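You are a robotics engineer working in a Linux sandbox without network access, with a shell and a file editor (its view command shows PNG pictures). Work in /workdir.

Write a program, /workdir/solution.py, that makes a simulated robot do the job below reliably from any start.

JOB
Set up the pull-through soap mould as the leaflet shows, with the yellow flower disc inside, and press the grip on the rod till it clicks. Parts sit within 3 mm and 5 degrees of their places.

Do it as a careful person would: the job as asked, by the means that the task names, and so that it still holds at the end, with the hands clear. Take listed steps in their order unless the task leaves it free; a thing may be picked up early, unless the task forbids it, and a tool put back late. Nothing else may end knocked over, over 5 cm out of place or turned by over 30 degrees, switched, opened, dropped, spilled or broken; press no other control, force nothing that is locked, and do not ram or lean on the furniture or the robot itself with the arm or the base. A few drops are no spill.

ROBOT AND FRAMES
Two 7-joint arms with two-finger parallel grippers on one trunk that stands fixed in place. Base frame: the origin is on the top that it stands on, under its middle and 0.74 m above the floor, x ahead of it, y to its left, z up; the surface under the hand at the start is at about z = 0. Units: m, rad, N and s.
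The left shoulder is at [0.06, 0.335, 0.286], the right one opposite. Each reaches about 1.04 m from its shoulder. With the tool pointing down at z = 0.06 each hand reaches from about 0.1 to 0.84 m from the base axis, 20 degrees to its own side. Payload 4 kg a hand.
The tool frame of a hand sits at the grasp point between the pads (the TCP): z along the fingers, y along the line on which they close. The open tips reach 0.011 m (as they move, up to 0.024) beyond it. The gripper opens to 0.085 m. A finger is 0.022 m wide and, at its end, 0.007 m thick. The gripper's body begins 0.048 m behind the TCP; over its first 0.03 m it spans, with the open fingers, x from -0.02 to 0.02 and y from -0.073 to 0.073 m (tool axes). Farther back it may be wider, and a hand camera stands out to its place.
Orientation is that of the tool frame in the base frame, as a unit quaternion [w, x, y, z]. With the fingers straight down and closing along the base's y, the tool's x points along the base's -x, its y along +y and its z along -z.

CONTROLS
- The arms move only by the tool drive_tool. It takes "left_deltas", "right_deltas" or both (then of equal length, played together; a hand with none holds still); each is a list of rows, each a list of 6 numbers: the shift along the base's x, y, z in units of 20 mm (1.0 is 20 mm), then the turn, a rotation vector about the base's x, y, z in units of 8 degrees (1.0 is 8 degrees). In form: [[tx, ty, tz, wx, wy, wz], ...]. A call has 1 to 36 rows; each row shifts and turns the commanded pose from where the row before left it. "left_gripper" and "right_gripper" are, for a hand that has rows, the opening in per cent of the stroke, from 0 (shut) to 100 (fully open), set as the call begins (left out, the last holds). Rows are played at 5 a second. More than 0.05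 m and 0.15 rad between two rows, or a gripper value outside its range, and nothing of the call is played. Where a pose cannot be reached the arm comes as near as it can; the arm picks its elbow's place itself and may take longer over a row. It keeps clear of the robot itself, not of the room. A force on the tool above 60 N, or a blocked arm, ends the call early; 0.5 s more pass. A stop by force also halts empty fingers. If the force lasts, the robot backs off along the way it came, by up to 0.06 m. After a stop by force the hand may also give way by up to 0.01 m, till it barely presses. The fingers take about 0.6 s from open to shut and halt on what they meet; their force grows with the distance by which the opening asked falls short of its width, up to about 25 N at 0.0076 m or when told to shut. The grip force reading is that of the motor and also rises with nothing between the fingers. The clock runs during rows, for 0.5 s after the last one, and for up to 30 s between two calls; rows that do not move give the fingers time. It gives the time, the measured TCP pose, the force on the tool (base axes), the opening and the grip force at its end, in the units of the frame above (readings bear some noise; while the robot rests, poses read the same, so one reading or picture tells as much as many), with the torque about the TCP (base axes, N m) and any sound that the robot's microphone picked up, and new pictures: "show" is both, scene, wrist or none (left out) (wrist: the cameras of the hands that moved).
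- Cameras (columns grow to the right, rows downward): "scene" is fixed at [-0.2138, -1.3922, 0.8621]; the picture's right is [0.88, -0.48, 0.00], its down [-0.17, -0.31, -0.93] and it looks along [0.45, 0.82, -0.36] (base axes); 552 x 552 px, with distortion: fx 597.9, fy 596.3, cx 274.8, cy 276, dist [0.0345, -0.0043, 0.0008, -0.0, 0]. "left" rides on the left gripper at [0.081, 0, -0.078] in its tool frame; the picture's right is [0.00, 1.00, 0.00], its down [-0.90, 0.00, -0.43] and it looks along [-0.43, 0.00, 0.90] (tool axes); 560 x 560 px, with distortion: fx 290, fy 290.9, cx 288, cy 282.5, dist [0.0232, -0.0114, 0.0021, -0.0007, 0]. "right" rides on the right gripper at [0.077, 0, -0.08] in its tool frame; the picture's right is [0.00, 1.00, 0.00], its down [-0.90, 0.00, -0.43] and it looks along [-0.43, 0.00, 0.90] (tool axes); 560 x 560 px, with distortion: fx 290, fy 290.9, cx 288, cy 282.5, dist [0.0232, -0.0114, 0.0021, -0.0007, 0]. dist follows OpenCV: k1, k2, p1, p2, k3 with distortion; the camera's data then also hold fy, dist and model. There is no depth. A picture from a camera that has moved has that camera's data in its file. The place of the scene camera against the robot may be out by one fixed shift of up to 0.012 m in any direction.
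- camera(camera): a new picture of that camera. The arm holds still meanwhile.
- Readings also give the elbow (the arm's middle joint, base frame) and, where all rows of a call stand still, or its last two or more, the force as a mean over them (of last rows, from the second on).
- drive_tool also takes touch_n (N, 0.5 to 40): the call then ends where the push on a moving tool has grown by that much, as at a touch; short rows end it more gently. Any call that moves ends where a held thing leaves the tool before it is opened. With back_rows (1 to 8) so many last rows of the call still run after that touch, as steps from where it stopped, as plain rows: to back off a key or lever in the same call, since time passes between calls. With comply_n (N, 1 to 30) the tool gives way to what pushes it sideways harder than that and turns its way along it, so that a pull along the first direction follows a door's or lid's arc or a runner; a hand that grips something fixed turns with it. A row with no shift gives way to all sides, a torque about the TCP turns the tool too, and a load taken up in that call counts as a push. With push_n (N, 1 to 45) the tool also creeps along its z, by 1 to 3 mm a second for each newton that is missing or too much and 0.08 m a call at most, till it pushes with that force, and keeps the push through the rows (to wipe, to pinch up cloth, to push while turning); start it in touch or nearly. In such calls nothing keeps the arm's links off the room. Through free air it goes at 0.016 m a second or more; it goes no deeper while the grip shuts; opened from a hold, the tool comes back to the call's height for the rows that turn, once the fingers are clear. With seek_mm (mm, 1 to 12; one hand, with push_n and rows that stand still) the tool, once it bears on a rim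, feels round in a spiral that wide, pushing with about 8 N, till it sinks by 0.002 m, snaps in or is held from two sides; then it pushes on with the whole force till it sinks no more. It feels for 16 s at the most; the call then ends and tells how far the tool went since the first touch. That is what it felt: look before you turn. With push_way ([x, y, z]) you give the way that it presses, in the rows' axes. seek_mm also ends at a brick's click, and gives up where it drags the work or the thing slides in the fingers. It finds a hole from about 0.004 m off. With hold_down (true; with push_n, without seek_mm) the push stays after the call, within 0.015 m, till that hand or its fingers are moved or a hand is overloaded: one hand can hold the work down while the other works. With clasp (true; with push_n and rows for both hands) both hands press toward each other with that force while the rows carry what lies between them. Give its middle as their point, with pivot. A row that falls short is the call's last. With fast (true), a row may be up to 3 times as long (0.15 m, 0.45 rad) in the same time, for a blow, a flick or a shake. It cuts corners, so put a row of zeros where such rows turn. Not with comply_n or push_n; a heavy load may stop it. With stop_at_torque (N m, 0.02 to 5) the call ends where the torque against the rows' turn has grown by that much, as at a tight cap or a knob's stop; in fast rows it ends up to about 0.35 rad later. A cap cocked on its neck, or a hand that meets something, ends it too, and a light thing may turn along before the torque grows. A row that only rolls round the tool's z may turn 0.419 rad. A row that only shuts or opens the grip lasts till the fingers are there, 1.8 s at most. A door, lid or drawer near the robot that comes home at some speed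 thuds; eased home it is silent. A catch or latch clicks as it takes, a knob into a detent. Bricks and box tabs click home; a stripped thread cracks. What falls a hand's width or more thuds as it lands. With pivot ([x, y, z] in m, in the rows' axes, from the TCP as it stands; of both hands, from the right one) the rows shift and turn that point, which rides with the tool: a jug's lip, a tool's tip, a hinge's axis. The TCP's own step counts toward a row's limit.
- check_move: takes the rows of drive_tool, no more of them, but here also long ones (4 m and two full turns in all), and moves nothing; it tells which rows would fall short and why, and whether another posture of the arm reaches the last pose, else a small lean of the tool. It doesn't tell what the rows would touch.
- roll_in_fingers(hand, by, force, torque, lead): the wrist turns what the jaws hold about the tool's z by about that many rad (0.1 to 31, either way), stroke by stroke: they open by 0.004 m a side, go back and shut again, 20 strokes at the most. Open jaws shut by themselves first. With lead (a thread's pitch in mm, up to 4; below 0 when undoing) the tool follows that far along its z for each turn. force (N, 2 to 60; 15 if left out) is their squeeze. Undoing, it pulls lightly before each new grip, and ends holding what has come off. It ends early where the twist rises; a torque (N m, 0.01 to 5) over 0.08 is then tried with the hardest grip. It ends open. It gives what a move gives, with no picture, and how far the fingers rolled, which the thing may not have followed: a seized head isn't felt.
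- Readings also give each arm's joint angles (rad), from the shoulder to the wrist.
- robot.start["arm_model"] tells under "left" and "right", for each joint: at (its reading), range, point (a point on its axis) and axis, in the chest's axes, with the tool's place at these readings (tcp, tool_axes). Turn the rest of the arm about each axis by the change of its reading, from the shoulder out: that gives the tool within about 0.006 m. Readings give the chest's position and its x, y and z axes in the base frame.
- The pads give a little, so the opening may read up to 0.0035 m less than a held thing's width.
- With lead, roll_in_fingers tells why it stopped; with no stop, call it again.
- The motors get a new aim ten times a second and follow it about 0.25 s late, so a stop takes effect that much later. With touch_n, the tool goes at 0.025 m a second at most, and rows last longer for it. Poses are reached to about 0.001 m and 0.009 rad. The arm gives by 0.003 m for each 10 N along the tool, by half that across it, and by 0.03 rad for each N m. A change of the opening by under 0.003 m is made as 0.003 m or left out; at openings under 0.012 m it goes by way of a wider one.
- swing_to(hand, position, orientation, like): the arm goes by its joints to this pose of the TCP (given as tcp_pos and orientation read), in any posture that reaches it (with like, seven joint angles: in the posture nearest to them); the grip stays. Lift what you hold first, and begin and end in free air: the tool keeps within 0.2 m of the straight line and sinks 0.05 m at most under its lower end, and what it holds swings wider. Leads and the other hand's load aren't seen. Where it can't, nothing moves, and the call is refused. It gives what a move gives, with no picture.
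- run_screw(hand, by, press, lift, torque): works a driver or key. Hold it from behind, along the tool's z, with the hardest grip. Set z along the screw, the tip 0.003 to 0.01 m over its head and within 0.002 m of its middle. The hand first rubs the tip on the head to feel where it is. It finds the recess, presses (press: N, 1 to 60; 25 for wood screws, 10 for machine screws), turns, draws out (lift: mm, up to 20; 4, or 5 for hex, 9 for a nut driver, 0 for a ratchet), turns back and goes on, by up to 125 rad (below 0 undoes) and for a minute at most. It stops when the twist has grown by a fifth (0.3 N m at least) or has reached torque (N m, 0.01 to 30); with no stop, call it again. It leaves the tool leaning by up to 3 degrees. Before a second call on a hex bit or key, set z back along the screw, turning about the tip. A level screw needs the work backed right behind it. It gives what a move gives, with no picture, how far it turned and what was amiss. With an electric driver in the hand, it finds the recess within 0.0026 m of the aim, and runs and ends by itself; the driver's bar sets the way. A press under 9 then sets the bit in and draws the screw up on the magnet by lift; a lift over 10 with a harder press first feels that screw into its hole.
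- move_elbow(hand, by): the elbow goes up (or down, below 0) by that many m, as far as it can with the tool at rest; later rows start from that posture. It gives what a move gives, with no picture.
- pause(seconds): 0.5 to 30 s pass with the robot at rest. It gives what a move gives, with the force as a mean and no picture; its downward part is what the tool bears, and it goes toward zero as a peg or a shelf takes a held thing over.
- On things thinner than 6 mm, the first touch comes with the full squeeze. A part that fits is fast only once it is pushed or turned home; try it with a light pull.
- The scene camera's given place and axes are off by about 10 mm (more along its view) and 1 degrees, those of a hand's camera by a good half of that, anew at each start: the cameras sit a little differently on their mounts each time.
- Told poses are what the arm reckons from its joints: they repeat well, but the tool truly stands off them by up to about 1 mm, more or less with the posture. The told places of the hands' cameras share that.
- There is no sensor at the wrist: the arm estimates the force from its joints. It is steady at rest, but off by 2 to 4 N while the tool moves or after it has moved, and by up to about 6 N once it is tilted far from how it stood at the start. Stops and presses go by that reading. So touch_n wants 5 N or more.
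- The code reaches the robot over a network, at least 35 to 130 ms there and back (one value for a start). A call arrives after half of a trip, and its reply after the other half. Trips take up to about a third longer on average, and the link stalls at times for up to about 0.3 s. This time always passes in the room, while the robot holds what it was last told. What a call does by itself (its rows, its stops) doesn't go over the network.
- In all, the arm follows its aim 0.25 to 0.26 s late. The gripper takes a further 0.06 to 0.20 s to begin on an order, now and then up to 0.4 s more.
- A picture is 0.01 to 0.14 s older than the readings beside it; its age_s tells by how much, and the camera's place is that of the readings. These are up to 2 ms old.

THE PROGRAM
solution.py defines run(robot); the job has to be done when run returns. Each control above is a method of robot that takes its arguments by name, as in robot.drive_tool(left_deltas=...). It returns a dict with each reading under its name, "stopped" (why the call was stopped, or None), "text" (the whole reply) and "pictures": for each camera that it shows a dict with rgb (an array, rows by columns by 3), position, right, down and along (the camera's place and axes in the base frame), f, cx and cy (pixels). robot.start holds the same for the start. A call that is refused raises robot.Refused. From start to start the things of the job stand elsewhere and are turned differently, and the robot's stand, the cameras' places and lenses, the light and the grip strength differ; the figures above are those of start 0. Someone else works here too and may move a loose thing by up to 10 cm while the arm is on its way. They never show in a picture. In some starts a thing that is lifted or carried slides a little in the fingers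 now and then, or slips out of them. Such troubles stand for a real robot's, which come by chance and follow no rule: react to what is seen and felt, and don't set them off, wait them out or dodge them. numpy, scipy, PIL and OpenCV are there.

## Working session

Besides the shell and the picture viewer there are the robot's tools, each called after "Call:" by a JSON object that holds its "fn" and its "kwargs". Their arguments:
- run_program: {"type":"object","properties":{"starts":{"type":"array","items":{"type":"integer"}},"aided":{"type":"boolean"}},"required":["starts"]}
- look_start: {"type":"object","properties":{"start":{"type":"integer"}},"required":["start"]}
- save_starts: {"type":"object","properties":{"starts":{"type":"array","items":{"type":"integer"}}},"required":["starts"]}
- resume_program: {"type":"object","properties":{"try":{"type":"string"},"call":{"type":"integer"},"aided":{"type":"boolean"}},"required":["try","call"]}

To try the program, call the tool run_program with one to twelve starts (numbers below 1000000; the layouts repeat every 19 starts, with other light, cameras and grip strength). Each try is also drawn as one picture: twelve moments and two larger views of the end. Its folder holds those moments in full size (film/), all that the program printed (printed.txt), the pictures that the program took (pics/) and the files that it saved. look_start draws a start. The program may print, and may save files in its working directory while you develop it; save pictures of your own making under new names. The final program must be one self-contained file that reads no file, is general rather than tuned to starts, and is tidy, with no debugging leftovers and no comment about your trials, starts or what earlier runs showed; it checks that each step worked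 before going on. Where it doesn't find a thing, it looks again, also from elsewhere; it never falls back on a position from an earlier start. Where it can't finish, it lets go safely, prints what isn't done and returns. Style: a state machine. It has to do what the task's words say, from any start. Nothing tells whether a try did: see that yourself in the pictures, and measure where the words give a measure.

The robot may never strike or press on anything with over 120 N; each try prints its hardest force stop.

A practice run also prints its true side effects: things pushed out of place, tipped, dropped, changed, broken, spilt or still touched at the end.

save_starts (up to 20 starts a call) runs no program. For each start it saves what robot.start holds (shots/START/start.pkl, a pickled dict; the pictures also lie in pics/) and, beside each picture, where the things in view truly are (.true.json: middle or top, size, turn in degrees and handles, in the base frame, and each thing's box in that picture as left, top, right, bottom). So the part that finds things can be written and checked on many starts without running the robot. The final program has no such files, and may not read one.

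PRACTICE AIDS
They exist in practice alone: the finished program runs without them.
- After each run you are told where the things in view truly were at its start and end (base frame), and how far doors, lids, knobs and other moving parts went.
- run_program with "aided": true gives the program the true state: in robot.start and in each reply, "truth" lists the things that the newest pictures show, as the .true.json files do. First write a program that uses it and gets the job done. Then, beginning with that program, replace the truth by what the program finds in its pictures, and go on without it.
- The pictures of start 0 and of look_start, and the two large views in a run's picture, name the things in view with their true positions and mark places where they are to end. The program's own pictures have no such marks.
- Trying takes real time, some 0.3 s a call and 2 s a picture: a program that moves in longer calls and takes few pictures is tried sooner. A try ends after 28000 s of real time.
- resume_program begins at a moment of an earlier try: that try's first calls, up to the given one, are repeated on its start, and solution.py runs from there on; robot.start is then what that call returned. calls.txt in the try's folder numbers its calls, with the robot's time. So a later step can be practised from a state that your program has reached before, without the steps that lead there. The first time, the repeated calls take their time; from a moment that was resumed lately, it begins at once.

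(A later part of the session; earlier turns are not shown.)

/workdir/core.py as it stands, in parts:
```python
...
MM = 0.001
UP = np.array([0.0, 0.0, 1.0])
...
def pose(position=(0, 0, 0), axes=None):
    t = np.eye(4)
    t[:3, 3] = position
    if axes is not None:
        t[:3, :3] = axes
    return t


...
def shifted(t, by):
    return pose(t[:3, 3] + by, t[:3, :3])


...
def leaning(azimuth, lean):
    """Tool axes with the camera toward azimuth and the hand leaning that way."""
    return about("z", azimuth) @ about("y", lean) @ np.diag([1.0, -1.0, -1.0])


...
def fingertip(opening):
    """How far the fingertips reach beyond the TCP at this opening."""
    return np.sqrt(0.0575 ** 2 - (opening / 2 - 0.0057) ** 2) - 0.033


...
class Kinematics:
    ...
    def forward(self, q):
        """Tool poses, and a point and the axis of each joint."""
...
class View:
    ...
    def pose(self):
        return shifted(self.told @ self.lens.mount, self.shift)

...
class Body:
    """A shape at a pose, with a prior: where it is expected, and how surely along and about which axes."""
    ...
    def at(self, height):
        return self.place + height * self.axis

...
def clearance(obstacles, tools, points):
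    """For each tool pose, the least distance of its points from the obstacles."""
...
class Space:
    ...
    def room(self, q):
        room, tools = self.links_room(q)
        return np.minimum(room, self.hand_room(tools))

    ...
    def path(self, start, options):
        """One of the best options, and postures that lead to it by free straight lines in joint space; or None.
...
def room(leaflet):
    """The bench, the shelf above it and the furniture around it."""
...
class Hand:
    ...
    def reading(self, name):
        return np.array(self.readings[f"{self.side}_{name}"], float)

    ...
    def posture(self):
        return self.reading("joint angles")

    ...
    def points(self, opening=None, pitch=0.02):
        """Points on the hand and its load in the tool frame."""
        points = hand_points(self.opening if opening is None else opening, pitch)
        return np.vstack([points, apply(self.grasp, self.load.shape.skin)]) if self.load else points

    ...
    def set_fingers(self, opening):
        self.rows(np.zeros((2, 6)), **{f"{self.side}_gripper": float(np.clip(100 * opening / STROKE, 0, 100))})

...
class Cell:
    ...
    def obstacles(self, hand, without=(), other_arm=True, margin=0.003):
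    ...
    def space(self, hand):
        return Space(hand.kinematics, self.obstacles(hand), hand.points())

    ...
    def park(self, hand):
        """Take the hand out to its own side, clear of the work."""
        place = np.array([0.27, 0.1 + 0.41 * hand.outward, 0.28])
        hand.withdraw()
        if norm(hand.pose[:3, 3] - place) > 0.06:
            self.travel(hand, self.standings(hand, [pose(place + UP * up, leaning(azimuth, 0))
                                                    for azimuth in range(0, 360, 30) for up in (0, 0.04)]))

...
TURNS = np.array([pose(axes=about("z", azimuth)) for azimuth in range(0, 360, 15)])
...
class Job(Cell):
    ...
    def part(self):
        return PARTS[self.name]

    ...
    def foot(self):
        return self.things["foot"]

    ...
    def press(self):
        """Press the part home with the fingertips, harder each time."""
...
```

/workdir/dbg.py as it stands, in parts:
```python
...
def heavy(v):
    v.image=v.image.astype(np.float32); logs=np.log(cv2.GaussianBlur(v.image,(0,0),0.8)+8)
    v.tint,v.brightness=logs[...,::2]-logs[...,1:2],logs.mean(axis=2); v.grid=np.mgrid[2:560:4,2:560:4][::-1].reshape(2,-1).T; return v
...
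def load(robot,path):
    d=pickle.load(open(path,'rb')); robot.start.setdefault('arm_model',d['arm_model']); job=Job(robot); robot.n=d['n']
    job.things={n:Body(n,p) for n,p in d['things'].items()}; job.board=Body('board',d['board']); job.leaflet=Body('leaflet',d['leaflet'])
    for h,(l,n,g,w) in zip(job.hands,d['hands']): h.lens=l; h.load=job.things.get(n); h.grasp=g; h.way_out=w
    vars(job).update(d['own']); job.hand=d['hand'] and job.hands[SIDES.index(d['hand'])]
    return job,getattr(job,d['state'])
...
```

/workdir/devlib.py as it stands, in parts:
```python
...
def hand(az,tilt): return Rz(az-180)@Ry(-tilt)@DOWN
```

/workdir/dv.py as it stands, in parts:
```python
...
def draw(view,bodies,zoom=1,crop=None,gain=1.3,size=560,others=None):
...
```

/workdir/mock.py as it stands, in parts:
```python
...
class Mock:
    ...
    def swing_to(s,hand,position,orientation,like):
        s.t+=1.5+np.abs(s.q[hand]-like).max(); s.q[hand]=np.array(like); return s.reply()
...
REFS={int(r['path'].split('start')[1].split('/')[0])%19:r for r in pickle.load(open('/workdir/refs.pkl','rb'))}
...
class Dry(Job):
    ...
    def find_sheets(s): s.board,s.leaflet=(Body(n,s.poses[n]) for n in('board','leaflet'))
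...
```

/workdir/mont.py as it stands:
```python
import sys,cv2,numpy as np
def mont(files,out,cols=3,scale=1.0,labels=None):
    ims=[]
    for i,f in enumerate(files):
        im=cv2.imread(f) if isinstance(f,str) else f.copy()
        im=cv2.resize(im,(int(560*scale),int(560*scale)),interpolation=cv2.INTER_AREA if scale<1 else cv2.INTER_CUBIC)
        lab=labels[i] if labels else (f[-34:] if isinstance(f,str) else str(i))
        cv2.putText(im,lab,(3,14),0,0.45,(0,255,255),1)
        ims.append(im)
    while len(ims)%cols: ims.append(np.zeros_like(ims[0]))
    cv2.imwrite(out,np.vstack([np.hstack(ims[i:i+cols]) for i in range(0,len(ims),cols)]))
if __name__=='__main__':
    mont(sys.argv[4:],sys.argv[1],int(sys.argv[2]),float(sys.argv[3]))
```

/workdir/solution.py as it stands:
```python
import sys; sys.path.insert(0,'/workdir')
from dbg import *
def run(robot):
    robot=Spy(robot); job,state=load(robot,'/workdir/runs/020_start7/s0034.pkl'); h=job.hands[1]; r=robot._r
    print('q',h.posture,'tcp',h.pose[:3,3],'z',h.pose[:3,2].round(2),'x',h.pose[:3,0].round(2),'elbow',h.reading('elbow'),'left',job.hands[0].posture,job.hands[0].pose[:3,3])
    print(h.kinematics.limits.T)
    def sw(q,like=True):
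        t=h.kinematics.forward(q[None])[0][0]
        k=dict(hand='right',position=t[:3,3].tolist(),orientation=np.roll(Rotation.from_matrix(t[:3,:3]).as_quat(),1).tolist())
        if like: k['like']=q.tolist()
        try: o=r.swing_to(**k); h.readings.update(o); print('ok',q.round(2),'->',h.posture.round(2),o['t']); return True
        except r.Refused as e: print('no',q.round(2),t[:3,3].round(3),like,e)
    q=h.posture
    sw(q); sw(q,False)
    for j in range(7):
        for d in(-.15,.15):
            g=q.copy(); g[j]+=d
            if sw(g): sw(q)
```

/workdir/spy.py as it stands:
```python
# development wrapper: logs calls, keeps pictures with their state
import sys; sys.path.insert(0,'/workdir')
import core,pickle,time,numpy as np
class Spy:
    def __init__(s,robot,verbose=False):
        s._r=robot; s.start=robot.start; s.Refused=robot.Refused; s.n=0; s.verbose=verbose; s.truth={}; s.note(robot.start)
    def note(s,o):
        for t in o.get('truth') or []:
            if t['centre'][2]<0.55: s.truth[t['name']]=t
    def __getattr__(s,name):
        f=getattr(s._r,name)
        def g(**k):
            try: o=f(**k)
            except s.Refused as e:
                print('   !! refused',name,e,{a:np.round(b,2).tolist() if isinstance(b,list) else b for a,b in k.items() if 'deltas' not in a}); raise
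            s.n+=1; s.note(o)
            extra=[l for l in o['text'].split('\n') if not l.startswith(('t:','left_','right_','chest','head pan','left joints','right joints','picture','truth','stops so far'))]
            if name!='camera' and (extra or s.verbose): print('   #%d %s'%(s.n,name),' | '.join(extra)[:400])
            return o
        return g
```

Call:
{"fn": "resume_program", "kwargs": {"try": "020_start7", "call": 34}}

```text
start 7: the program ran to its end; ended at 117 s after 30 calls; force stops 0; side effects: wj column cup is still touched; picture: runs/021_start7/film.png
truly, at the start (base frame, m): column mould foot middle [0.27, 0.135, 0.028], turned -90.0 degrees; mould end cap middle [0.378, 0.182, 0.023], turned 180.0 degrees; pull rod middle [0.424, -0.043, 0.032], turned 0.0 degrees; flower pattern disc middle [0.219, 0.281, 0.018], turned 100.0 degrees; mould pipe middle [0.361, 0.371, 0.069], turned -109.0 degrees; guide collar middle [0.201, 0.018, 0.018], turned -70.0 degrees; pouring spout middle [0.312, -0.132, 0.033], turned 105.0 degrees; rod grip middle [0.371, 0.099, 0.022], turned 149.0 degrees; star pattern disc middle [0.285, 0.238, 0.018], turned -90.0 degrees; leaflet middle [0.58, 0.135, 0.133], turned -90.0 degrees; column mould kit board middle [0.33, 0.135, 0.018], turned -90.0 degrees; wheel pattern disc middle [0.285, 0.382, 0.018], turned -90.0 degrees
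truly, at the end (base frame, m): column mould foot middle [0.27, 0.135, 0.028], turned -90.0 degrees; mould end cap middle [0.45, 0.278, 0.17], turned -173.0 degrees; pull rod middle [0.424, -0.043, 0.032], turned 0.0 degrees; flower pattern disc middle [0.219, 0.281, 0.018], turned 100.0 degrees; mould pipe middle [0.361, 0.371, 0.069], turned -109.0 degrees; guide collar middle [0.201, 0.018, 0.018], turned -70.0 degrees; pouring spout middle [0.312, -0.132, 0.033], turned 105.0 degrees; rod grip middle [0.371, 0.099, 0.022], turned 149.0 degrees; leaflet middle [0.58, 0.135, 0.133], turned -90.0 degrees; star pattern disc middle [0.285, 0.238, 0.018], turned -90.0 degrees; column mould kit board middle [0.33, 0.135, 0.018], turned -90.0 degrees; wheel pattern disc middle [0.285, 0.382, 0.018], turned -90.0 degrees
.13] 87.5
ok [ 0.88  0.69 -0.28  1.61 -1.83 -0.3  -1.15] -> [ 0.88  0.69 -0.28  1.61 -1.84 -0.3  -1.14] 88.7
ok [ 0.88  0.54 -0.28  1.61 -1.83 -0.3  -1.15] -> [ 0.87  0.54 -0.3   1.61 -1.84 -0.3  -1.14] 89.9
ok [ 0.88  0.69 -0.28  1.61 -1.83 -0.3  -1.15] -> [ 0.89  0.69 -0.28  1.61 -1.82 -0.3  -1.17] 91.0
ok [ 0.88  0.84 -0.28  1.61 -1.83 -0.3  -1.15] -> [ 0.88  0.84 -0.29  1.61 -1.83 -0.31 -1.15] 92.2
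ok [ 0.88  0.69 -0.28  1.61 -1.83 -0.3  -1.15] -> [ 0.88  0.69 -0.3   1.61 -1.82 -0.31 -1.17] 93.4
ok [ 0.88  0.69 -0.43  1.61 -1.83 -0.3  -1.15] -> [ 0.88  0.69 -0.45  1.61 -1.8  -0.31 -1.18] 94.5
ok [ 0.88  0.69 -0.28  1.61 -1.83 -0.3  -1.15] -> [ 0.88  0.69 -0.28  1.61 -1.83 -0.3  -1.15] 95.7
ok [ 0.88  0.69 -0.13  1.61 -1.83 -0.3  -1.15] -> [ 0.87  0.69 -0.15  1.61 -1.8  -0.3  -1.18] 96.8
ok [ 0.88  0.69 -0.28  1.61 -1.83 -0.3  -1.15] -> [ 0.9   0.68 -0.26  1.61 -1.86 -0.29 -1.14] 98.0
ok [ 0.88  0.69 -0.28  1.46 -1.83 -0.3  -1.15] -> [ 0.88  0.69 -0.28  1.46 -1.82 -0.3  -1.17] 99.1
ok [ 0.88  0.69 -0.28  1.61 -1.83 -0.3  -1.15] -> [ 0.88  0.69 -0.3   1.61 -1.82 -0.3  -1.16] 100.4
ok [ 0.88  0.69 -0.28  1.76 -1.83 -0.3  -1.15] -> [ 0.87  0.69 -0.31  1.76 -1.82 -0.31 -1.15] 101.5
ok [ 0.88  0.69 -0.28  1.61 -1.83 -0.3  -1.15] -> [ 0.88  0.69 -0.28  1.61 -1.84 -0.3  -1.14] 102.7
ok [ 0.88  0.69 -0.28  1.61 -1.98 -0.3  -1.15] -> [ 0.87  0.69 -0.3   1.61 -1.94 -0.31 -1.18] 103.8
ok [ 0.88  0.69 -0.28  1.61 -1.83 -0.3  -1.15] -> [ 0.89  0.69 -0.28  1.61 -1.86 -0.3  -1.13] 104.9
ok [ 0.88  0.69 -0.28  1.61 -1.68 -0.3  -1.15] -> [ 0.88  0.69 -0.28  1.61 -1.67 -0.29 -1.17] 106.1
ok [ 0.88  0.69 -0.28  1.61 -1.83 -0.3  -1.15] -> [ 0.89  0.69 -0.27  1.61 -1.83 -0.29 -1.15] 107.3
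ok [ 0.88  0.69 -0.28  1.61 -1.83 -0.45 -1.15] -> [ 0.88  0.69 -0.29  1.61 -1.83 -0.46 -1.16] 108.5
ok [ 0.88  0.69 -0.28  1.61 -1.83 -0.3  -1.15] -> [ 0.88  0.69 -0.29  1.61 -1.82 -0.3  -1.17] 109.7
ok [ 0.88  0.69 -0.28  1.61 -1.83 -0.15 -1.15] -> [ 0.89  0.69 -0.28  1.61 -1.82 -0.14 -1.17] 111.0
ok [ 0.88  0.69 -0.28  1.61 -1.83 -0.3  -1.15] -> [ 0.89  0.69 -0.27  1.61 -1.85 -0.29 -1.14] 112.2
ok [ 0.88  0.69 -0.28  1.61 -1.83 -0.3  -1.3 ] -> [ 0.88  0.69 -0.29  1.61 -1.81 -0.3  -1.32] 113.3
ok [ 0.88  0.69 -0.28  1.61 -1.83 -0.3  -1.15] -> [ 0.88  0.69 -0.28  1.61 -1.83 -0.3  -1.16] 114.5
ok [ 0.88  0.69 -0.28  1.61 -1.83 -0.3  -1.  ] -> [ 0.87  0.69 -0.3   1.61 -1.8  -0.32 -1.04] 115.7
ok [ 0.88  0.69 -0.28  1.61 -1.83 -0.3  -1.15] -> [ 0.88  0.69 -0.3   1.61 -1.83 -0.31 -1.15] 116.9
```

```bash
cd /workdir && head -c 900 runs/021_start7/printed.txt; cat > dev_probe.py <<'E'
import sys; sys.path.insert(0,'/workdir')
from dbg import *
@quiet
def run(robot):
    robot=Spy(robot); job,state=load(robot,'/workdir/runs/020_start7/s0034.pkl'); h=job.hands[1]; r=robot._r
    def sw(q,like=True):
        t=h.kinematics.forward(q[None])[0][0]
        k=dict(hand='right',position=t[:3,3].tolist(),orientation=np.roll(Rotation.from_matrix(t[:3,:3]).as_quat(),1).tolist())
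        if like: k['like']=q.tolist()
        t0=time.time()
        try: o=r.swing_to(**k); h.readings.update(o); print(' ok',q.round(2),'->',h.posture.round(2),t[:3,3].round(3),o['t'],round(time.time()-t0,1)); return True
        except r.Refused as e: print(' no',q.round(2),t[:3,3].round(3),like,e,round(time.time()-t0,1))
    q=h.posture
    for g in([0.95, 0.65, -0.2, 1.68, -1.43, -0.11, -1.56],[0.96, 0.64, -0.13, 1.71, -1.09, 0.15, -1.61],[0.49, 0.24, -0.13, 1.87, -0.92, 0.46, -1.14]):
        g=np.array(g); print(' goal',g,job.space(h).room(np.linspace(q,g,7)).round(3))
        if sw(g): sw(q); continue
        for s in np.linspace(q,g,7)[1:]: sw(s)
        if not sw(q):
            for s in np.linspace(g,q,7)[1:]: sw(s)
E
cp dev_probe.py solution.py
```

```text
q [ 0.883  0.689 -0.284  1.611 -1.831 -0.302 -1.154] tcp [0.4413 0.2687 0.1888] z [ 0.45  0.53 -0.72] x [-0.31 -0.66 -0.68] elbow [ 0.233  -0.1281  0.612 ] left [-0.506 -0.044  0.206  1.995  0.003  1.189 -0.862] [0.2701 0.5101 0.2799]
[[-3.05433 -2.19911 -3.05433  0.03491 -3.05433 -2.04204 -3.05433]
 [ 3.05433  2.19911  3.05433  2.53073  3.05433  2.04204  3.05433]]
ok [ 0.88  0.69 -0.28  1.61 -1.83 -0.3  -1.15] -> [ 0.88  0.69 -0.29  1.61 -1.84 -0.3  -1.15] 83.3
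ok [ 0.88  0.69 -0.28  1.61 -1.83 -0.3  -1.15] -> [ 0.88  0.69 -0.29  1.61 -1.84 -0.3  -1.15] 84.1
ok [ 0.73  0.69 -0.28  1.61 -1.83 -0.3  -1.15] -> [ 0.74  0.69 -0.27  1.61 -1.87 -0.29 -1.12] 85.2
ok [ 0.88  0.69 -0.28  1.61 -1.83 -0.3  -1.15] -> [ 0.88  0.69 -0.29  1.61 -1.82 -0.3  -1.17] 86.3
ok [ 1.03  0.69 -0.28  1.61 -1.83 -0.3  -1.15] -> [ 1.04  0.69 -0.28  1.61 -1.86 -0.3  -1.13] 87.5
ok [ 0.88  0.69 -0.28  1.61 -1.83 -0.
```

Call:
{"fn": "resume_program", "kwargs": {"try": "020_start7", "call": 34}}

```text
start 7: the program ran to its end; ended at 99 s after 6 calls; force stops 0; side effects: none; picture: runs/022_start7/film.png
truly, at the start (base frame, m): column mould foot middle [0.27, 0.135, 0.028], turned -90.0 degrees; mould end cap middle [0.378, 0.182, 0.023], turned 180.0 degrees; pull rod middle [0.424, -0.043, 0.032], turned 0.0 degrees; flower pattern disc middle [0.219, 0.281, 0.018], turned 100.0 degrees; mould pipe middle [0.361, 0.371, 0.069], turned -109.0 degrees; guide collar middle [0.201, 0.018, 0.018], turned -70.0 degrees; pouring spout middle [0.312, -0.132, 0.033], turned 105.0 degrees; rod grip middle [0.371, 0.099, 0.022], turned 149.0 degrees; star pattern disc middle [0.285, 0.238, 0.018], turned -90.0 degrees; leaflet middle [0.58, 0.135, 0.133], turned -90.0 degrees; column mould kit board middle [0.33, 0.135, 0.018], turned -90.0 degrees; wheel pattern disc middle [0.285, 0.382, 0.018], turned -90.0 degrees
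truly, at the end (base frame, m): column mould foot middle [0.27, 0.135, 0.028], turned -90.0 degrees; mould end cap middle [0.453, 0.289, 0.023], turned 169.0 degrees; pull rod middle [0.424, -0.043, 0.032], turned 0.0 degrees; flower pattern disc middle [0.219, 0.281, 0.018], turned 100.0 degrees; mould pipe middle [0.361, 0.371, 0.069], turned -109.0 degrees; guide collar middle [0.201, 0.018, 0.018], turned -70.0 degrees; pouring spout middle [0.312, -0.132, 0.033], turned 105.0 degrees; rod grip middle [0.371, 0.099, 0.022], turned 149.0 degrees; leaflet middle [0.58, 0.135, 0.133], turned -90.0 degrees; star pattern disc middle [0.285, 0.238, 0.018], turned -90.0 degrees; column mould kit board middle [0.33, 0.135, 0.018], turned -90.0 degrees; wheel pattern disc middle [0.285, 0.382, 0.018], turned -90.0 degrees
```

```bash
cd /workdir && cat runs/022_start7/log.txt
```

```text
 goal [ 0.95  0.65 -0.2   1.68 -1.43 -0.11 -1.56] [0.05  0.05  0.05  0.05  0.05  0.049 0.044]
 ok [ 0.95  0.65 -0.2   1.68 -1.43 -0.11 -1.56] -> [ 0.94  0.65 -0.22  1.68 -1.43 -0.12 -1.56] [0.395 0.295 0.202] 84.5 2.2
 ok [ 0.88  0.69 -0.28  1.61 -1.83 -0.3  -1.15] -> [ 0.89  0.68 -0.26  1.62 -1.82 -0.28 -1.18] [0.441 0.269 0.189] 86.5 2.2
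 goal [ 0.96  0.64 -0.13  1.71 -1.09  0.15 -1.61] [0.05  0.05  0.05  0.045 0.037 0.034 0.033]
 ok [ 0.96  0.64 -0.13  1.71 -1.09  0.15 -1.61] -> [ 0.97  0.64 -0.12  1.71 -1.11  0.15 -1.59] [0.344 0.287 0.18 ] 89.3 2.4
 ok [ 0.88  0.69 -0.28  1.61 -1.83 -0.3  -1.15] -> [ 0.89  0.69 -0.28  1.61 -1.84 -0.3  -1.15] [0.441 0.269 0.189] 92.2 2.2
 goal [ 0.49  0.24 -0.13  1.87 -0.92  0.46 -1.14] [0.05  0.05  0.05  0.05  0.05  0.048 0.042]
 ok [ 0.49  0.24 -0.13  1.87 -0.92  0.46 -1.14] -> [ 0.49  0.24 -0.13  1.87 -0.94  0.46 -1.12] [0.457 0.085 0.325] 95.6 2.8
 ok [ 0.88  0.69 -0.28  1.61 -1.83 -0.3  -1.15] -> [ 0.87  0.69 -0.31  1.61 -1.83 -0.32 -1.15] [0.441 0.269 0.189] 99.0 2.7
```

```bash
cd /workdir && python3 - <<'E'
s=open('dev_probe.py').read()
s=s.replace("o['t'],round(time.time()-t0,1)); return True","o['t'],round(time.time()-t0,1),h.opening,o['stopped'],[l for l in o['text'].split('\\n') if 'heard' in l]); return True")
s=s.replace("    q=h.posture\n","    q=h.posture; print(' ',h.opening,h.reading('gripper_force'),robot.start['t'])\n")
open('dev_probe.py','w').write(s)
E
cp dev_probe.py solution.py
```

```text
(no output)
```

Call:
{"fn": "resume_program", "kwargs": {"try": "020_start7", "call": 34}}

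```text
start 7: the program ran to its end; ended at 116 s after 30 calls; force stops 0; side effects: wj column cup is still touched; picture: runs/023_start7/film.png
truly, at the start (base frame, m): column mould foot middle [0.27, 0.135, 0.028], turned -90.0 degrees; mould end cap middle [0.378, 0.182, 0.023], turned 180.0 degrees; pull rod middle [0.424, -0.043, 0.032], turned 0.0 degrees; flower pattern disc middle [0.219, 0.281, 0.018], turned 100.0 degrees; mould pipe middle [0.361, 0.371, 0.069], turned -109.0 degrees; guide collar middle [0.201, 0.018, 0.018], turned -70.0 degrees; pouring spout middle [0.312, -0.132, 0.033], turned 105.0 degrees; rod grip middle [0.371, 0.099, 0.022], turned 149.0 degrees; star pattern disc middle [0.285, 0.238, 0.018], turned -90.0 degrees; leaflet middle [0.58, 0.135, 0.133], turned -90.0 degrees; column mould kit board middle [0.33, 0.135, 0.018], turned -90.0 degrees; wheel pattern disc middle [0.285, 0.382, 0.018], turned -90.0 degrees
truly, at the end (base frame, m): column mould foot middle [0.27, 0.135, 0.028], turned -90.0 degrees; mould end cap middle [0.45, 0.278, 0.169], turned -175.0 degrees; pull rod middle [0.424, -0.043, 0.032], turned 0.0 degrees; flower pattern disc middle [0.219, 0.281, 0.018], turned 100.0 degrees; mould pipe middle [0.361, 0.371, 0.069], turned -109.0 degrees; guide collar middle [0.201, 0.018, 0.018], turned -70.0 degrees; pouring spout middle [0.312, -0.132, 0.033], turned 105.0 degrees; rod grip middle [0.371, 0.099, 0.022], turned 149.0 degrees; leaflet middle [0.58, 0.135, 0.133], turned -90.0 degrees; star pattern disc middle [0.285, 0.238, 0.018], turned -90.0 degrees; column mould kit board middle [0.33, 0.135, 0.018], turned -90.0 degrees; wheel pattern disc middle [0.285,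 0.382, 0.018], turned -90.0 degrees
```

```bash
cd /workdir && cat runs/023_start7/log.txt; python3 -c "
from mont import mont
mont(['runs/020_start7/film/'+f for f in ('09_80s.png','10_85s.png')],'v/a.png',2,1.2)"
```

```text
  0.0568 29.9 82.5
 goal [ 0.95  0.65 -0.2   1.68 -1.43 -0.11 -1.56] [0.05  0.05  0.05  0.05  0.05  0.049 0.044]
 ok [ 0.95  0.65 -0.2   1.68 -1.43 -0.11 -1.56] -> [ 0.95  0.65 -0.21  1.68 -1.48 -0.12 -1.51] [0.395 0.295 0.202] 84.5 2.2 0.0568 None []
 ok [ 0.88  0.69 -0.28  1.61 -1.83 -0.3  -1.15] -> [ 0.89  0.69 -0.28  1.61 -1.83 -0.3  -1.16] [0.441 0.269 0.189] 86.3 2.2 0.0568 None []
 goal [ 0.96  0.64 -0.13  1.71 -1.09  0.15 -1.61] [0.05  0.05  0.05  0.045 0.037 0.034 0.033]
 no [ 0.96  0.64 -0.13  1.71 -1.09  0.15 -1.61] [0.344 0.287 0.18 ] True it found no way there; nothing moved 0.5
 ok [ 0.9   0.68 -0.26  1.63 -1.71 -0.23 -1.23] -> [ 0.89  0.68 -0.26  1.63 -1.7  -0.23 -1.23] [0.433 0.281 0.196] 87.5 1.3 0.0568 None []
 ok [ 0.91  0.67 -0.23  1.64 -1.58 -0.15 -1.31] -> [ 0.91  0.67 -0.24  1.64 -1.62 -0.16 -1.27] [0.42  0.291 0.2  ] 88.6 1.2 0.0568 None []
 ok [ 0.92  0.66 -0.21  1.66 -1.46 -0.08 -1.38] -> [ 0.91  0.67 -0.22  1.66 -1.47 -0.09 -1.36] [0.403 0.297 0.2  ] 89.7 1.2 0.0568 None []
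 ok [ 0.93  0.66 -0.18  1.68 -1.34 -0.   -1.46] -> [ 0.92  0.66 -0.21  1.68 -1.41 -0.01 -1.38] [0.385 0.298 0.196] 90.8 1.3 0.0568 None []
 ok [ 0.95  0.65 -0.16  1.69 -1.21  0.07 -1.53] -> [ 0.95  0.65 -0.15  1.69 -1.22  0.09 -1.53] [0.364 0.295 0.19 ] 91.9 1.3 0.0568 None []
 ok [ 0.96  0.64 -0.13  1.71 -1.09  0.15 -1.61] -> [ 0.97  0.64 -0.12  1.71 -1.11  0.15 -1.6 ] [0.344 0.287 0.18 ] 93.0 1.4 0.0568 None []
 no [ 0.88  0.69 -0.28  1.61 -1.83 -0.3  -1.15] [0.441 0.269 0.189] True it found no way there; nothing moved 0.2
 ok [ 0.95  0.65 -0.16  1.69 -1.21  0.07 -1.53] -> [ 0.96  0.65 -0.14  1.69 -1.15  0.08 -1.6 ] [0.364 0.295 0.19 ] 94.1 1.1 0.0568 None []
 ok [ 0.93  0.66 -0.18  1.68 -1.34 -0.   -1.46] -> [ 0.96  0.65 -0.13  1.67 -1.19  0.03 -1.61] [0.385 0.298 0.196] 95.3 1.2 0.0568 None []
 ok [ 0.92  0.66 -0.21  1.66 -1.46 -0.08 -1.38] -> [ 0.92  0.66 -0.2   1.66 -1.37 -0.07 -1.48] [0.403 0.297 0.2  ] 97.0 1.8 0.0568 None []
 ok [ 0.91  0.67 -0.23  1.64 -1.58 -0.15 -1.31] -> [ 0.9   0.67 -0.24  1.64 -1.6  -0.16 -1.29] [0.42  0.291 0.2  ] 98.4 1.8 0.0568 None []
 ok [ 0.9   0.68 -0.26  1.63 -1.71 -0.23 -1.23] -> [ 0.89  0.68 -0.26  1.63 -1.71 -0.22 -1.23] [0.433 0.281 0.196] 99.8 1.5 0.0568 None []
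 ok [ 0.88  0.69 -0.28  1.61 -1.83 -0.3  -1.15] -> [ 0.86  0.7  -0.32  1.6  -1.84 -0.32 -1.13] [0.441 0.269 0.189] 100.9 1.3 0.0568 None []
 goal [ 0.49  0.24 -0.13  1.87 -0.92  0.46 -1.14] [0.05  0.05  0.05  0.05  0.05  0.048 0.042]
 no [ 0.49  0.24 -0.13  1.87 -0.92  0.46 -1.14] [0.457 0.085 0.325] True it found no way there; nothing moved 0.2
 ok [ 0.82  0.61 -0.26  1.65 -1.68 -0.18 -1.15] -> [ 0.82  0.61 -0.26  1.65 -1.7  -0.18 -1.14] [0.465 0.257 0.234] 102.1 1.4 0.0568 None []
 ok [ 0.75  0.54 -0.23  1.7  -1.53 -0.05 -1.15] -> [ 0.75  0.54 -0.24  1.7  -1.57 -0.05 -1.1 ] [0.478 0.238 0.271] 103.4 1.8 0.0568 None []
 ok [ 0.69  0.46 -0.21  1.74 -1.38  0.08 -1.15] -> [ 0.69  0.46 -0.21  1.74 -1.38  0.08 -1.14] [0.482 0.21  0.299] 104.8 1.7 0.0568 None []
 ok [ 0.62  0.39 -0.18  1.78 -1.22  0.21 -1.14] -> [ 0.62  0.39 -0.18  1.79 -1.25  0.21 -1.12] [0.479 0.176 0.317] 106.0 1.4 0.0568 None []
 ok [ 0.56  0.31 -0.16  1.83 -1.07  0.33 -1.14] -> [ 0.54  0.31 -0.17  1.83 -1.08  0.33 -1.13] [0.47  0.134 0.325] 107.2 1.4 0.0568 None []
 ok [ 0.49  0.24 -0.13  1.87 -0.92  0.46 -1.14] -> [ 0.51  0.24 -0.11  1.87 -0.93  0.47 -1.13] [0.457 0.085 0.325] 108.3 1.4 0.0568 None []
 no [ 0.88  0.69 -0.28  1.61 -1.83 -0.3  -1.15] [0.441 0.269 0.189] True it found no way there; nothing moved 0.5
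 ok [ 0.56  0.31 -0.16  1.83 -1.07  0.33 -1.14] -> [ 0.56  0.32 -0.16  1.82 -1.05  0.34 -1.17] [0.47  0.134 0.325] 109.5 1.3 0.0568 None []
 ok [ 0.62  0.39 -0.18  1.78 -1.22  0.21 -1.14] -> [ 0.62  0.39 -0.18  1.78 -1.22  0.21 -1.14] [0.479 0.176 0.317] 110.7 1.4 0.0568 None []
 ok [ 0.69  0.46 -0.21  1.74 -1.38  0.08 -1.15] -> [ 0.69  0.46 -0.2   1.74 -1.31  0.08 -1.22] [0.482 0.21  0.299] 111.9 1.4 0.0568 None []
 ok [ 0.75  0.54 -0.23  1.7  -1.53 -0.05 -1.15] -> [ 0.75  0.54 -0.23  1.7  -1.47 -0.04 -1.21] [0.478 0.238 0.271] 113.2 1.5 0.0568 None []
 ok [ 0.82  0.61 -0.26  1.65 -1.68 -0.18 -1.15] -> [ 0.81  0.62 -0.27  1.65 -1.69 -0.18 -1.13] [0.465 0.257 0.234] 114.3 1.3 0.0568 None []
 ok [ 0.88  0.69 -0.28  1.61 -1.83 -0.3  -1.15] -> [ 0.89  0.69 -0.28  1.61 -1.85 -0.3  -1.14] [0.441 0.269 0.189] 115.5 1.7 0.0568 None []
```

View /workdir/v/a.png

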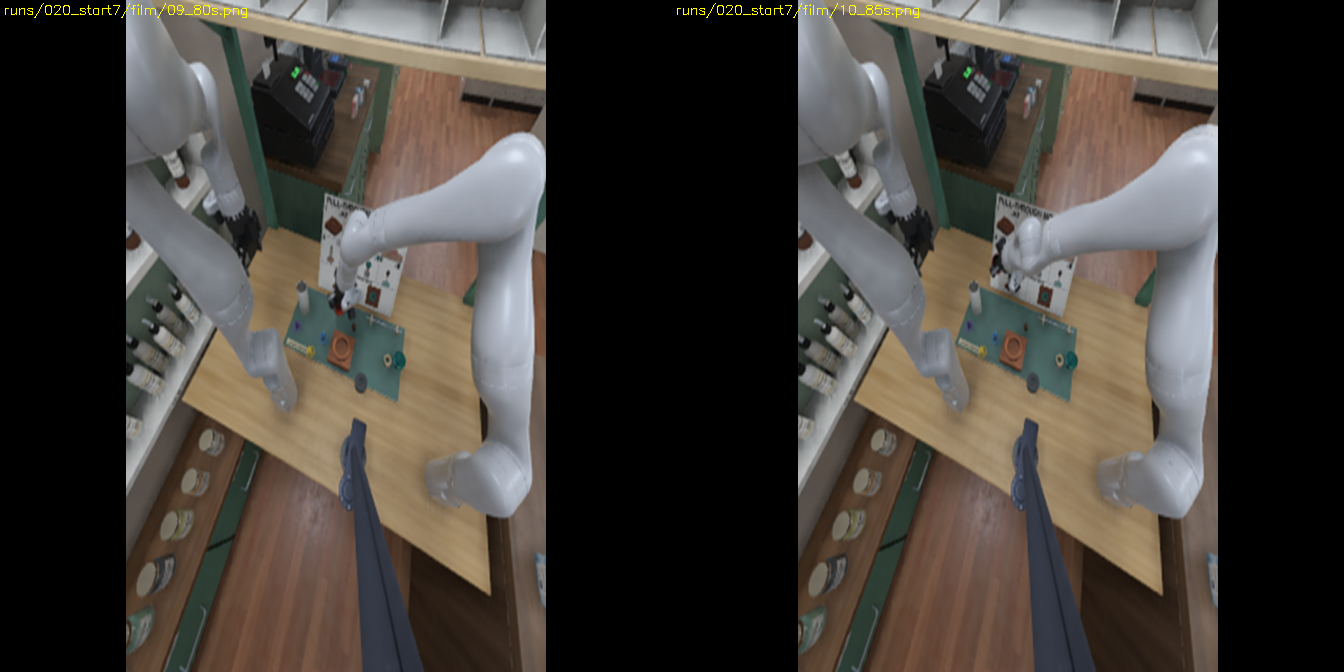

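View /workdir/runs/020_start5/film.png

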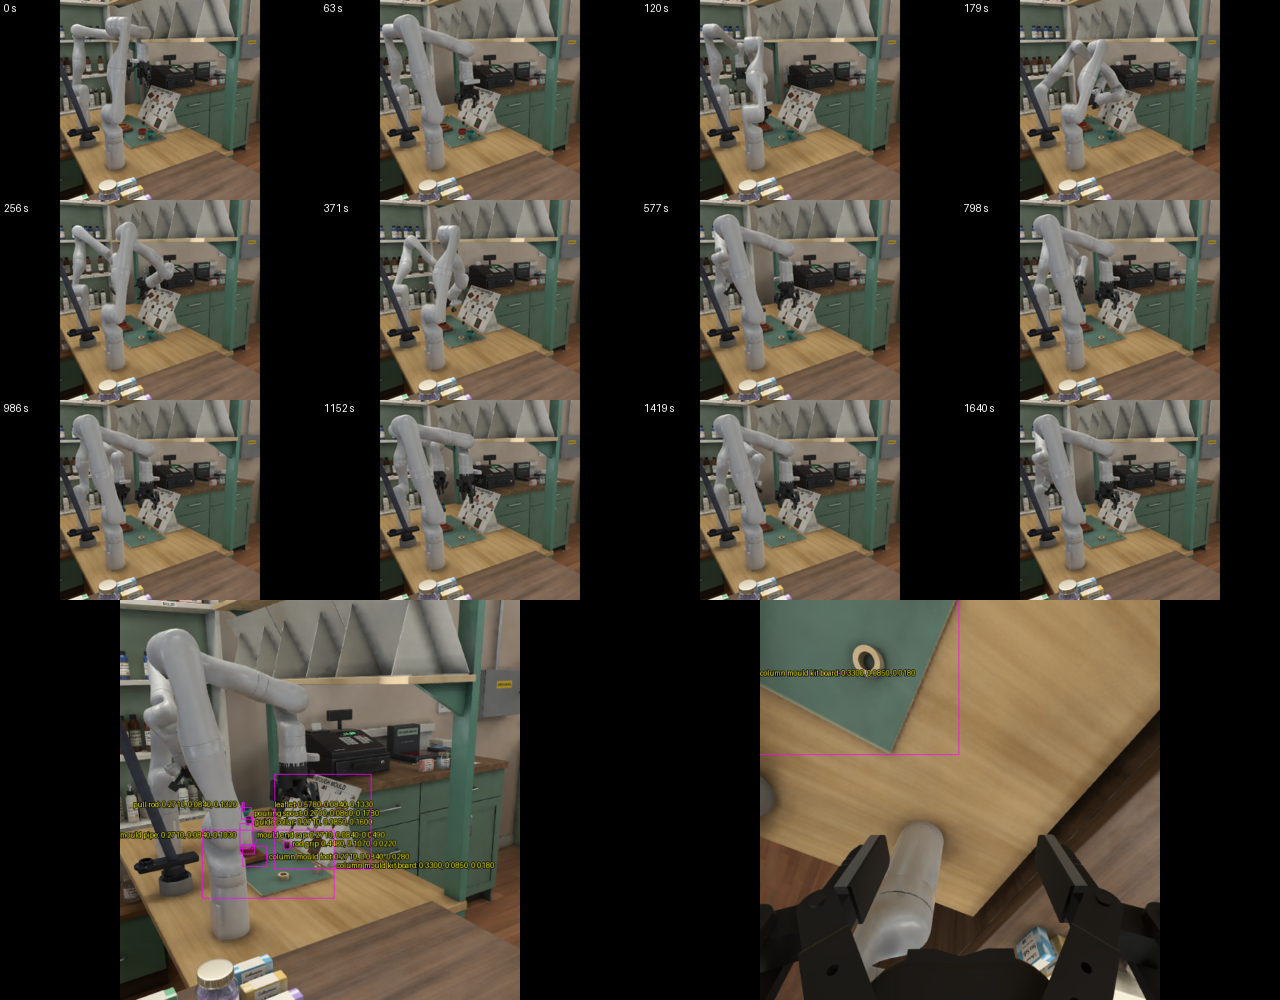

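```bash
cd /workdir && python3 -c "
from mont import mont
mont(['runs/020_start5/'+f for f in ('fit067_0.jpg','fit067_1.jpg','fit063_0.jpg','fit063_1.jpg','fit054_0.jpg','fit050_1.jpg')],'v/a.png',3,1)"; ls runs/020_start5/pics | tail -5
```

```text
786_left.png
799_left.json
799_left.png
802_left.json
802_left.png
```

View /workdir/v/a.png

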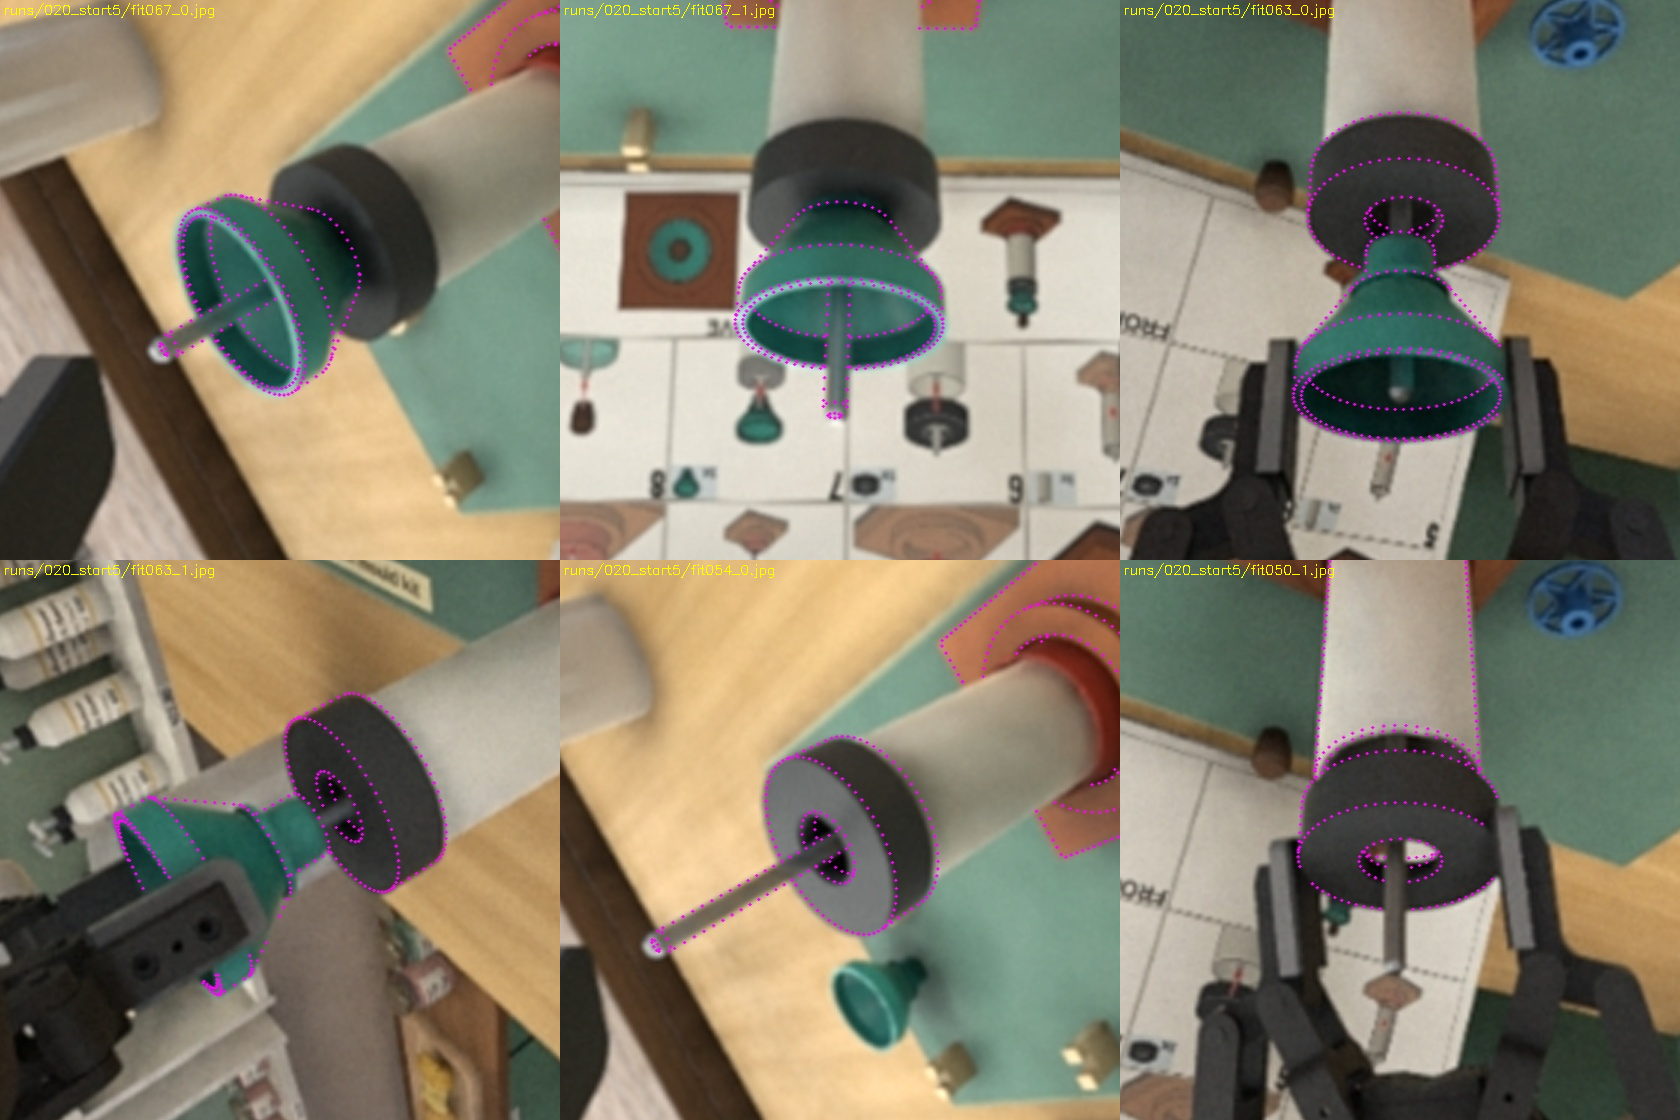

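```bash
cd /workdir && export OMP_NUM_THREADS=1 OPENBLAS_NUM_THREADS=1; awk '/== carry pipe/{p=1} p' runs/020_start2/log.txt | cut -c1-230 | head -12; cat > t19.py <<'E'
from mock import *
from dbg import heavy
from dv import draw
d=pickle.load(open('runs/020_start2/s0176.pkl','rb'))
job=Dry(2); job.find_sheets(); job.things={n:Body(n,p) for n,p in d['things'].items()}; job.name='pipe'; hand=job.hand=job.hands[1]; body=job.things['pipe']
print({n:(b.place,round(b.tilt,1)) for n,b in job.things.items() if n in('foot','cap','rod','disc','pipe')})
opening,height,force=job.part.press
home=pose(body.at(height),job.foot.pose[:3,:3])@pose(UP*fingertip(opening),leaning(0,0)); hand.set_fingers(opening)
for o in job.obstacles(hand,[body,job.foot],margin=MM/2):
    c=clearance([o],shifted(home,UP*0.005)@TURNS,hand.points(pitch=0.012))
    if c.min()<0.01: print(o,c)
ims=[]
for f in('fit060','fit063'):
    e=pickle.load(open('runs/020_start5/%s.pkl'%f,'rb')); b=Body('spout',e['things']['spout'])
    for v in e['views']:
        v=heavy(v); ims.append(draw(v,[b] if f=='fit063' else [],7,b.at(0.012),gain=1.8))
cv2.imwrite('v/a.png',np.vstack([np.hstack(ims[:2]),np.hstack(ims[2:])]))
E
python3 t19.py
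```

```text
== carry pipe right #143 t314 real 294
  among32 #153 | pipe d[-1.0 1.2 0.4] 0.3° t0.5 s0.44/692 err[0.4 -0.5 0.3] T0
  among33 #153 | rod d[1.1 0.3 -0.0] 0.0° t0.0 s0.68/257 err[-0.4 -1.5 -0.7] T0
  fit34 #153 | pipe d[-0.8 -0.1 -0.5] 0.5° t0.2 s0.30/301 err[-0.4 -0.6 -0.2] T0 | rod d[-0.2 0.5 0.3] 0.1° t0.1 s0.66/261 err[-0.6 -1.0 -0.4] T0
  among35 #166 | pipe d[1.0 0.5 0.7] 0.5° t0.5 s0.49/624 err[0.5 0.2 0.4] T0
  fit36 #166 | cap d[0.3 -0.7 0.4] 0.1° t0.2 s0.45/213 err[-1.0 -0.9 -0.5] T0
  fit37 #166 | pipe d[-0.1 0.2 -0.7] 0.3° t0.6 s0.43/242 err[0.4 0.4 -0.3] T0 | cap d[0.8 1.0 0.2] 0.0° t0.2 s0.41/211 err[-0.1 0.1 -0.2] T0
== seat pipe right #170 t363 real 353
   #171 drive_tool stopped in row 7 (right hand): the force on the tool changed by as much as was asked; the commanded pose now lies on the row's line, as far along as the tool got
== press pipe right #176 t379 real 368
press (pipe): there is no free way for the right arm
== recover pipe right #177 t381 real 369
{'foot': (array([0.261, 0.175, 0.008]), 0.3), 'cap': (array([0.263, 0.176, 0.035]), 0.2), 'disc': (array([0.262, 0.176, 0.044]), 0.1), 'pipe': (array([0.262, 0.175, 0.048]), 0.3), 'rod': (array([0.262, 0.176, 0.039]), 0.1)}
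```

View /workdir/v/a.png

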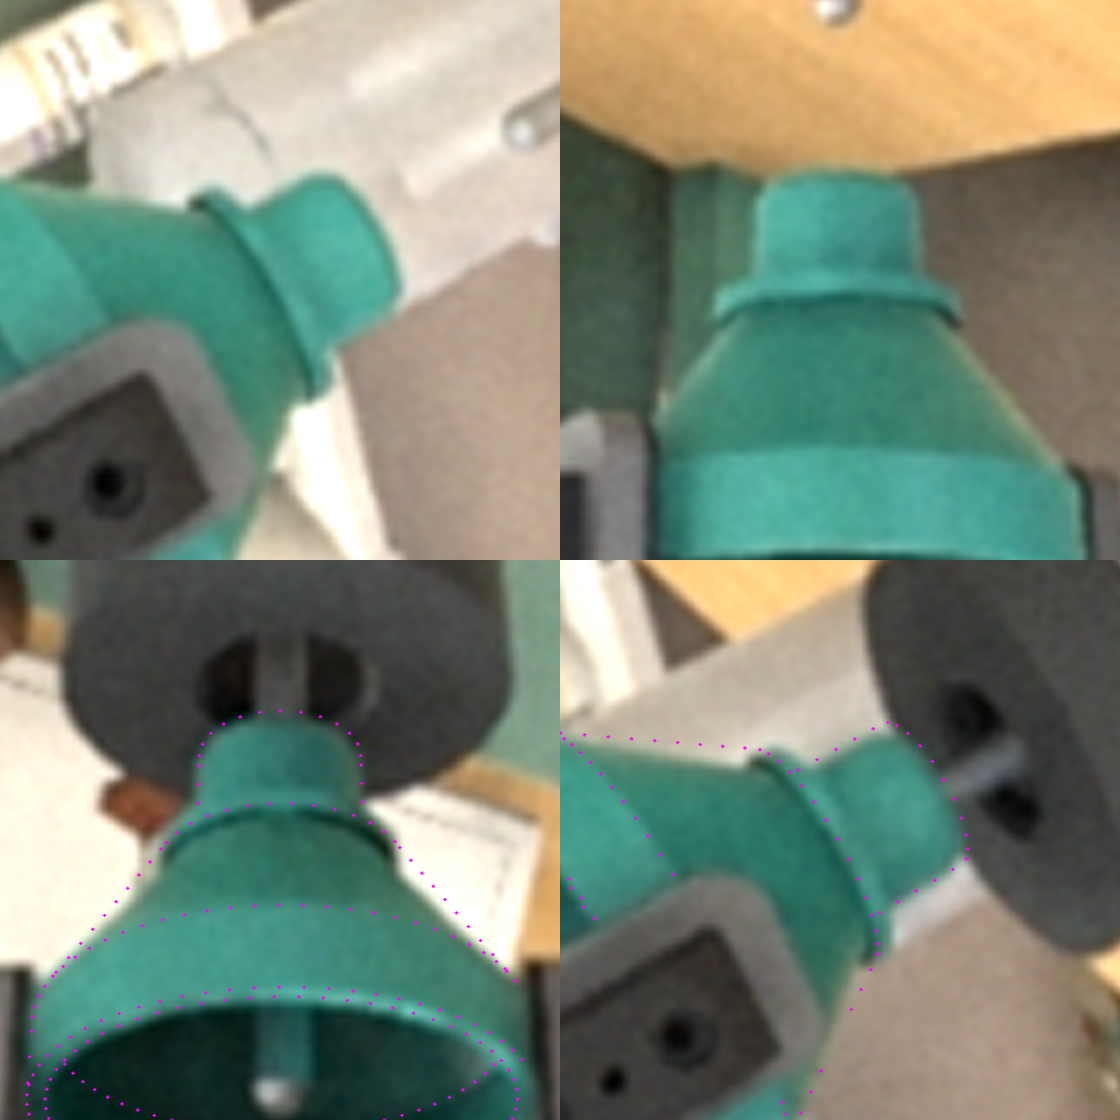

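```bash
cd /workdir && export OMP_NUM_THREADS=1 OPENBLAS_NUM_THREADS=1; cat > t19.py <<'E'
from mock import *
d=pickle.load(open('runs/020_start2/s0176.pkl','rb'))
job=Dry(2); job.find_sheets(); job.things={n:Body(n,p) for n,p in d['things'].items()}; job.name='pipe'; hand=job.hand=job.hands[1]; body=job.things['pipe']
job.leaflet.pose=d['leaflet']; job.board.pose=d['board']; print(list(job.things),d['leaflet'][:3,3],REFS[2]['poses']['leaflet'][:3,3], body.axis)
for h in job.hands: job.park(h)
job.press()
E
python3 t19.py 2>&1 | tail -8
```

```text
['foot', 'cap', 'spout', 'disc', 'star', 'wheel', 'pipe', 'collar', 'grip', 'rod'] [0.486 0.156 0.   ] [0.484 0.162 0.   ] [0.005 0.001 1.   ]
   press 12 [-0.  -0.  10.9] [0. 0. 0.] 0.041
   press 28 [-0.  -0.  10.9] [0. 0. 0.] 0.041
```

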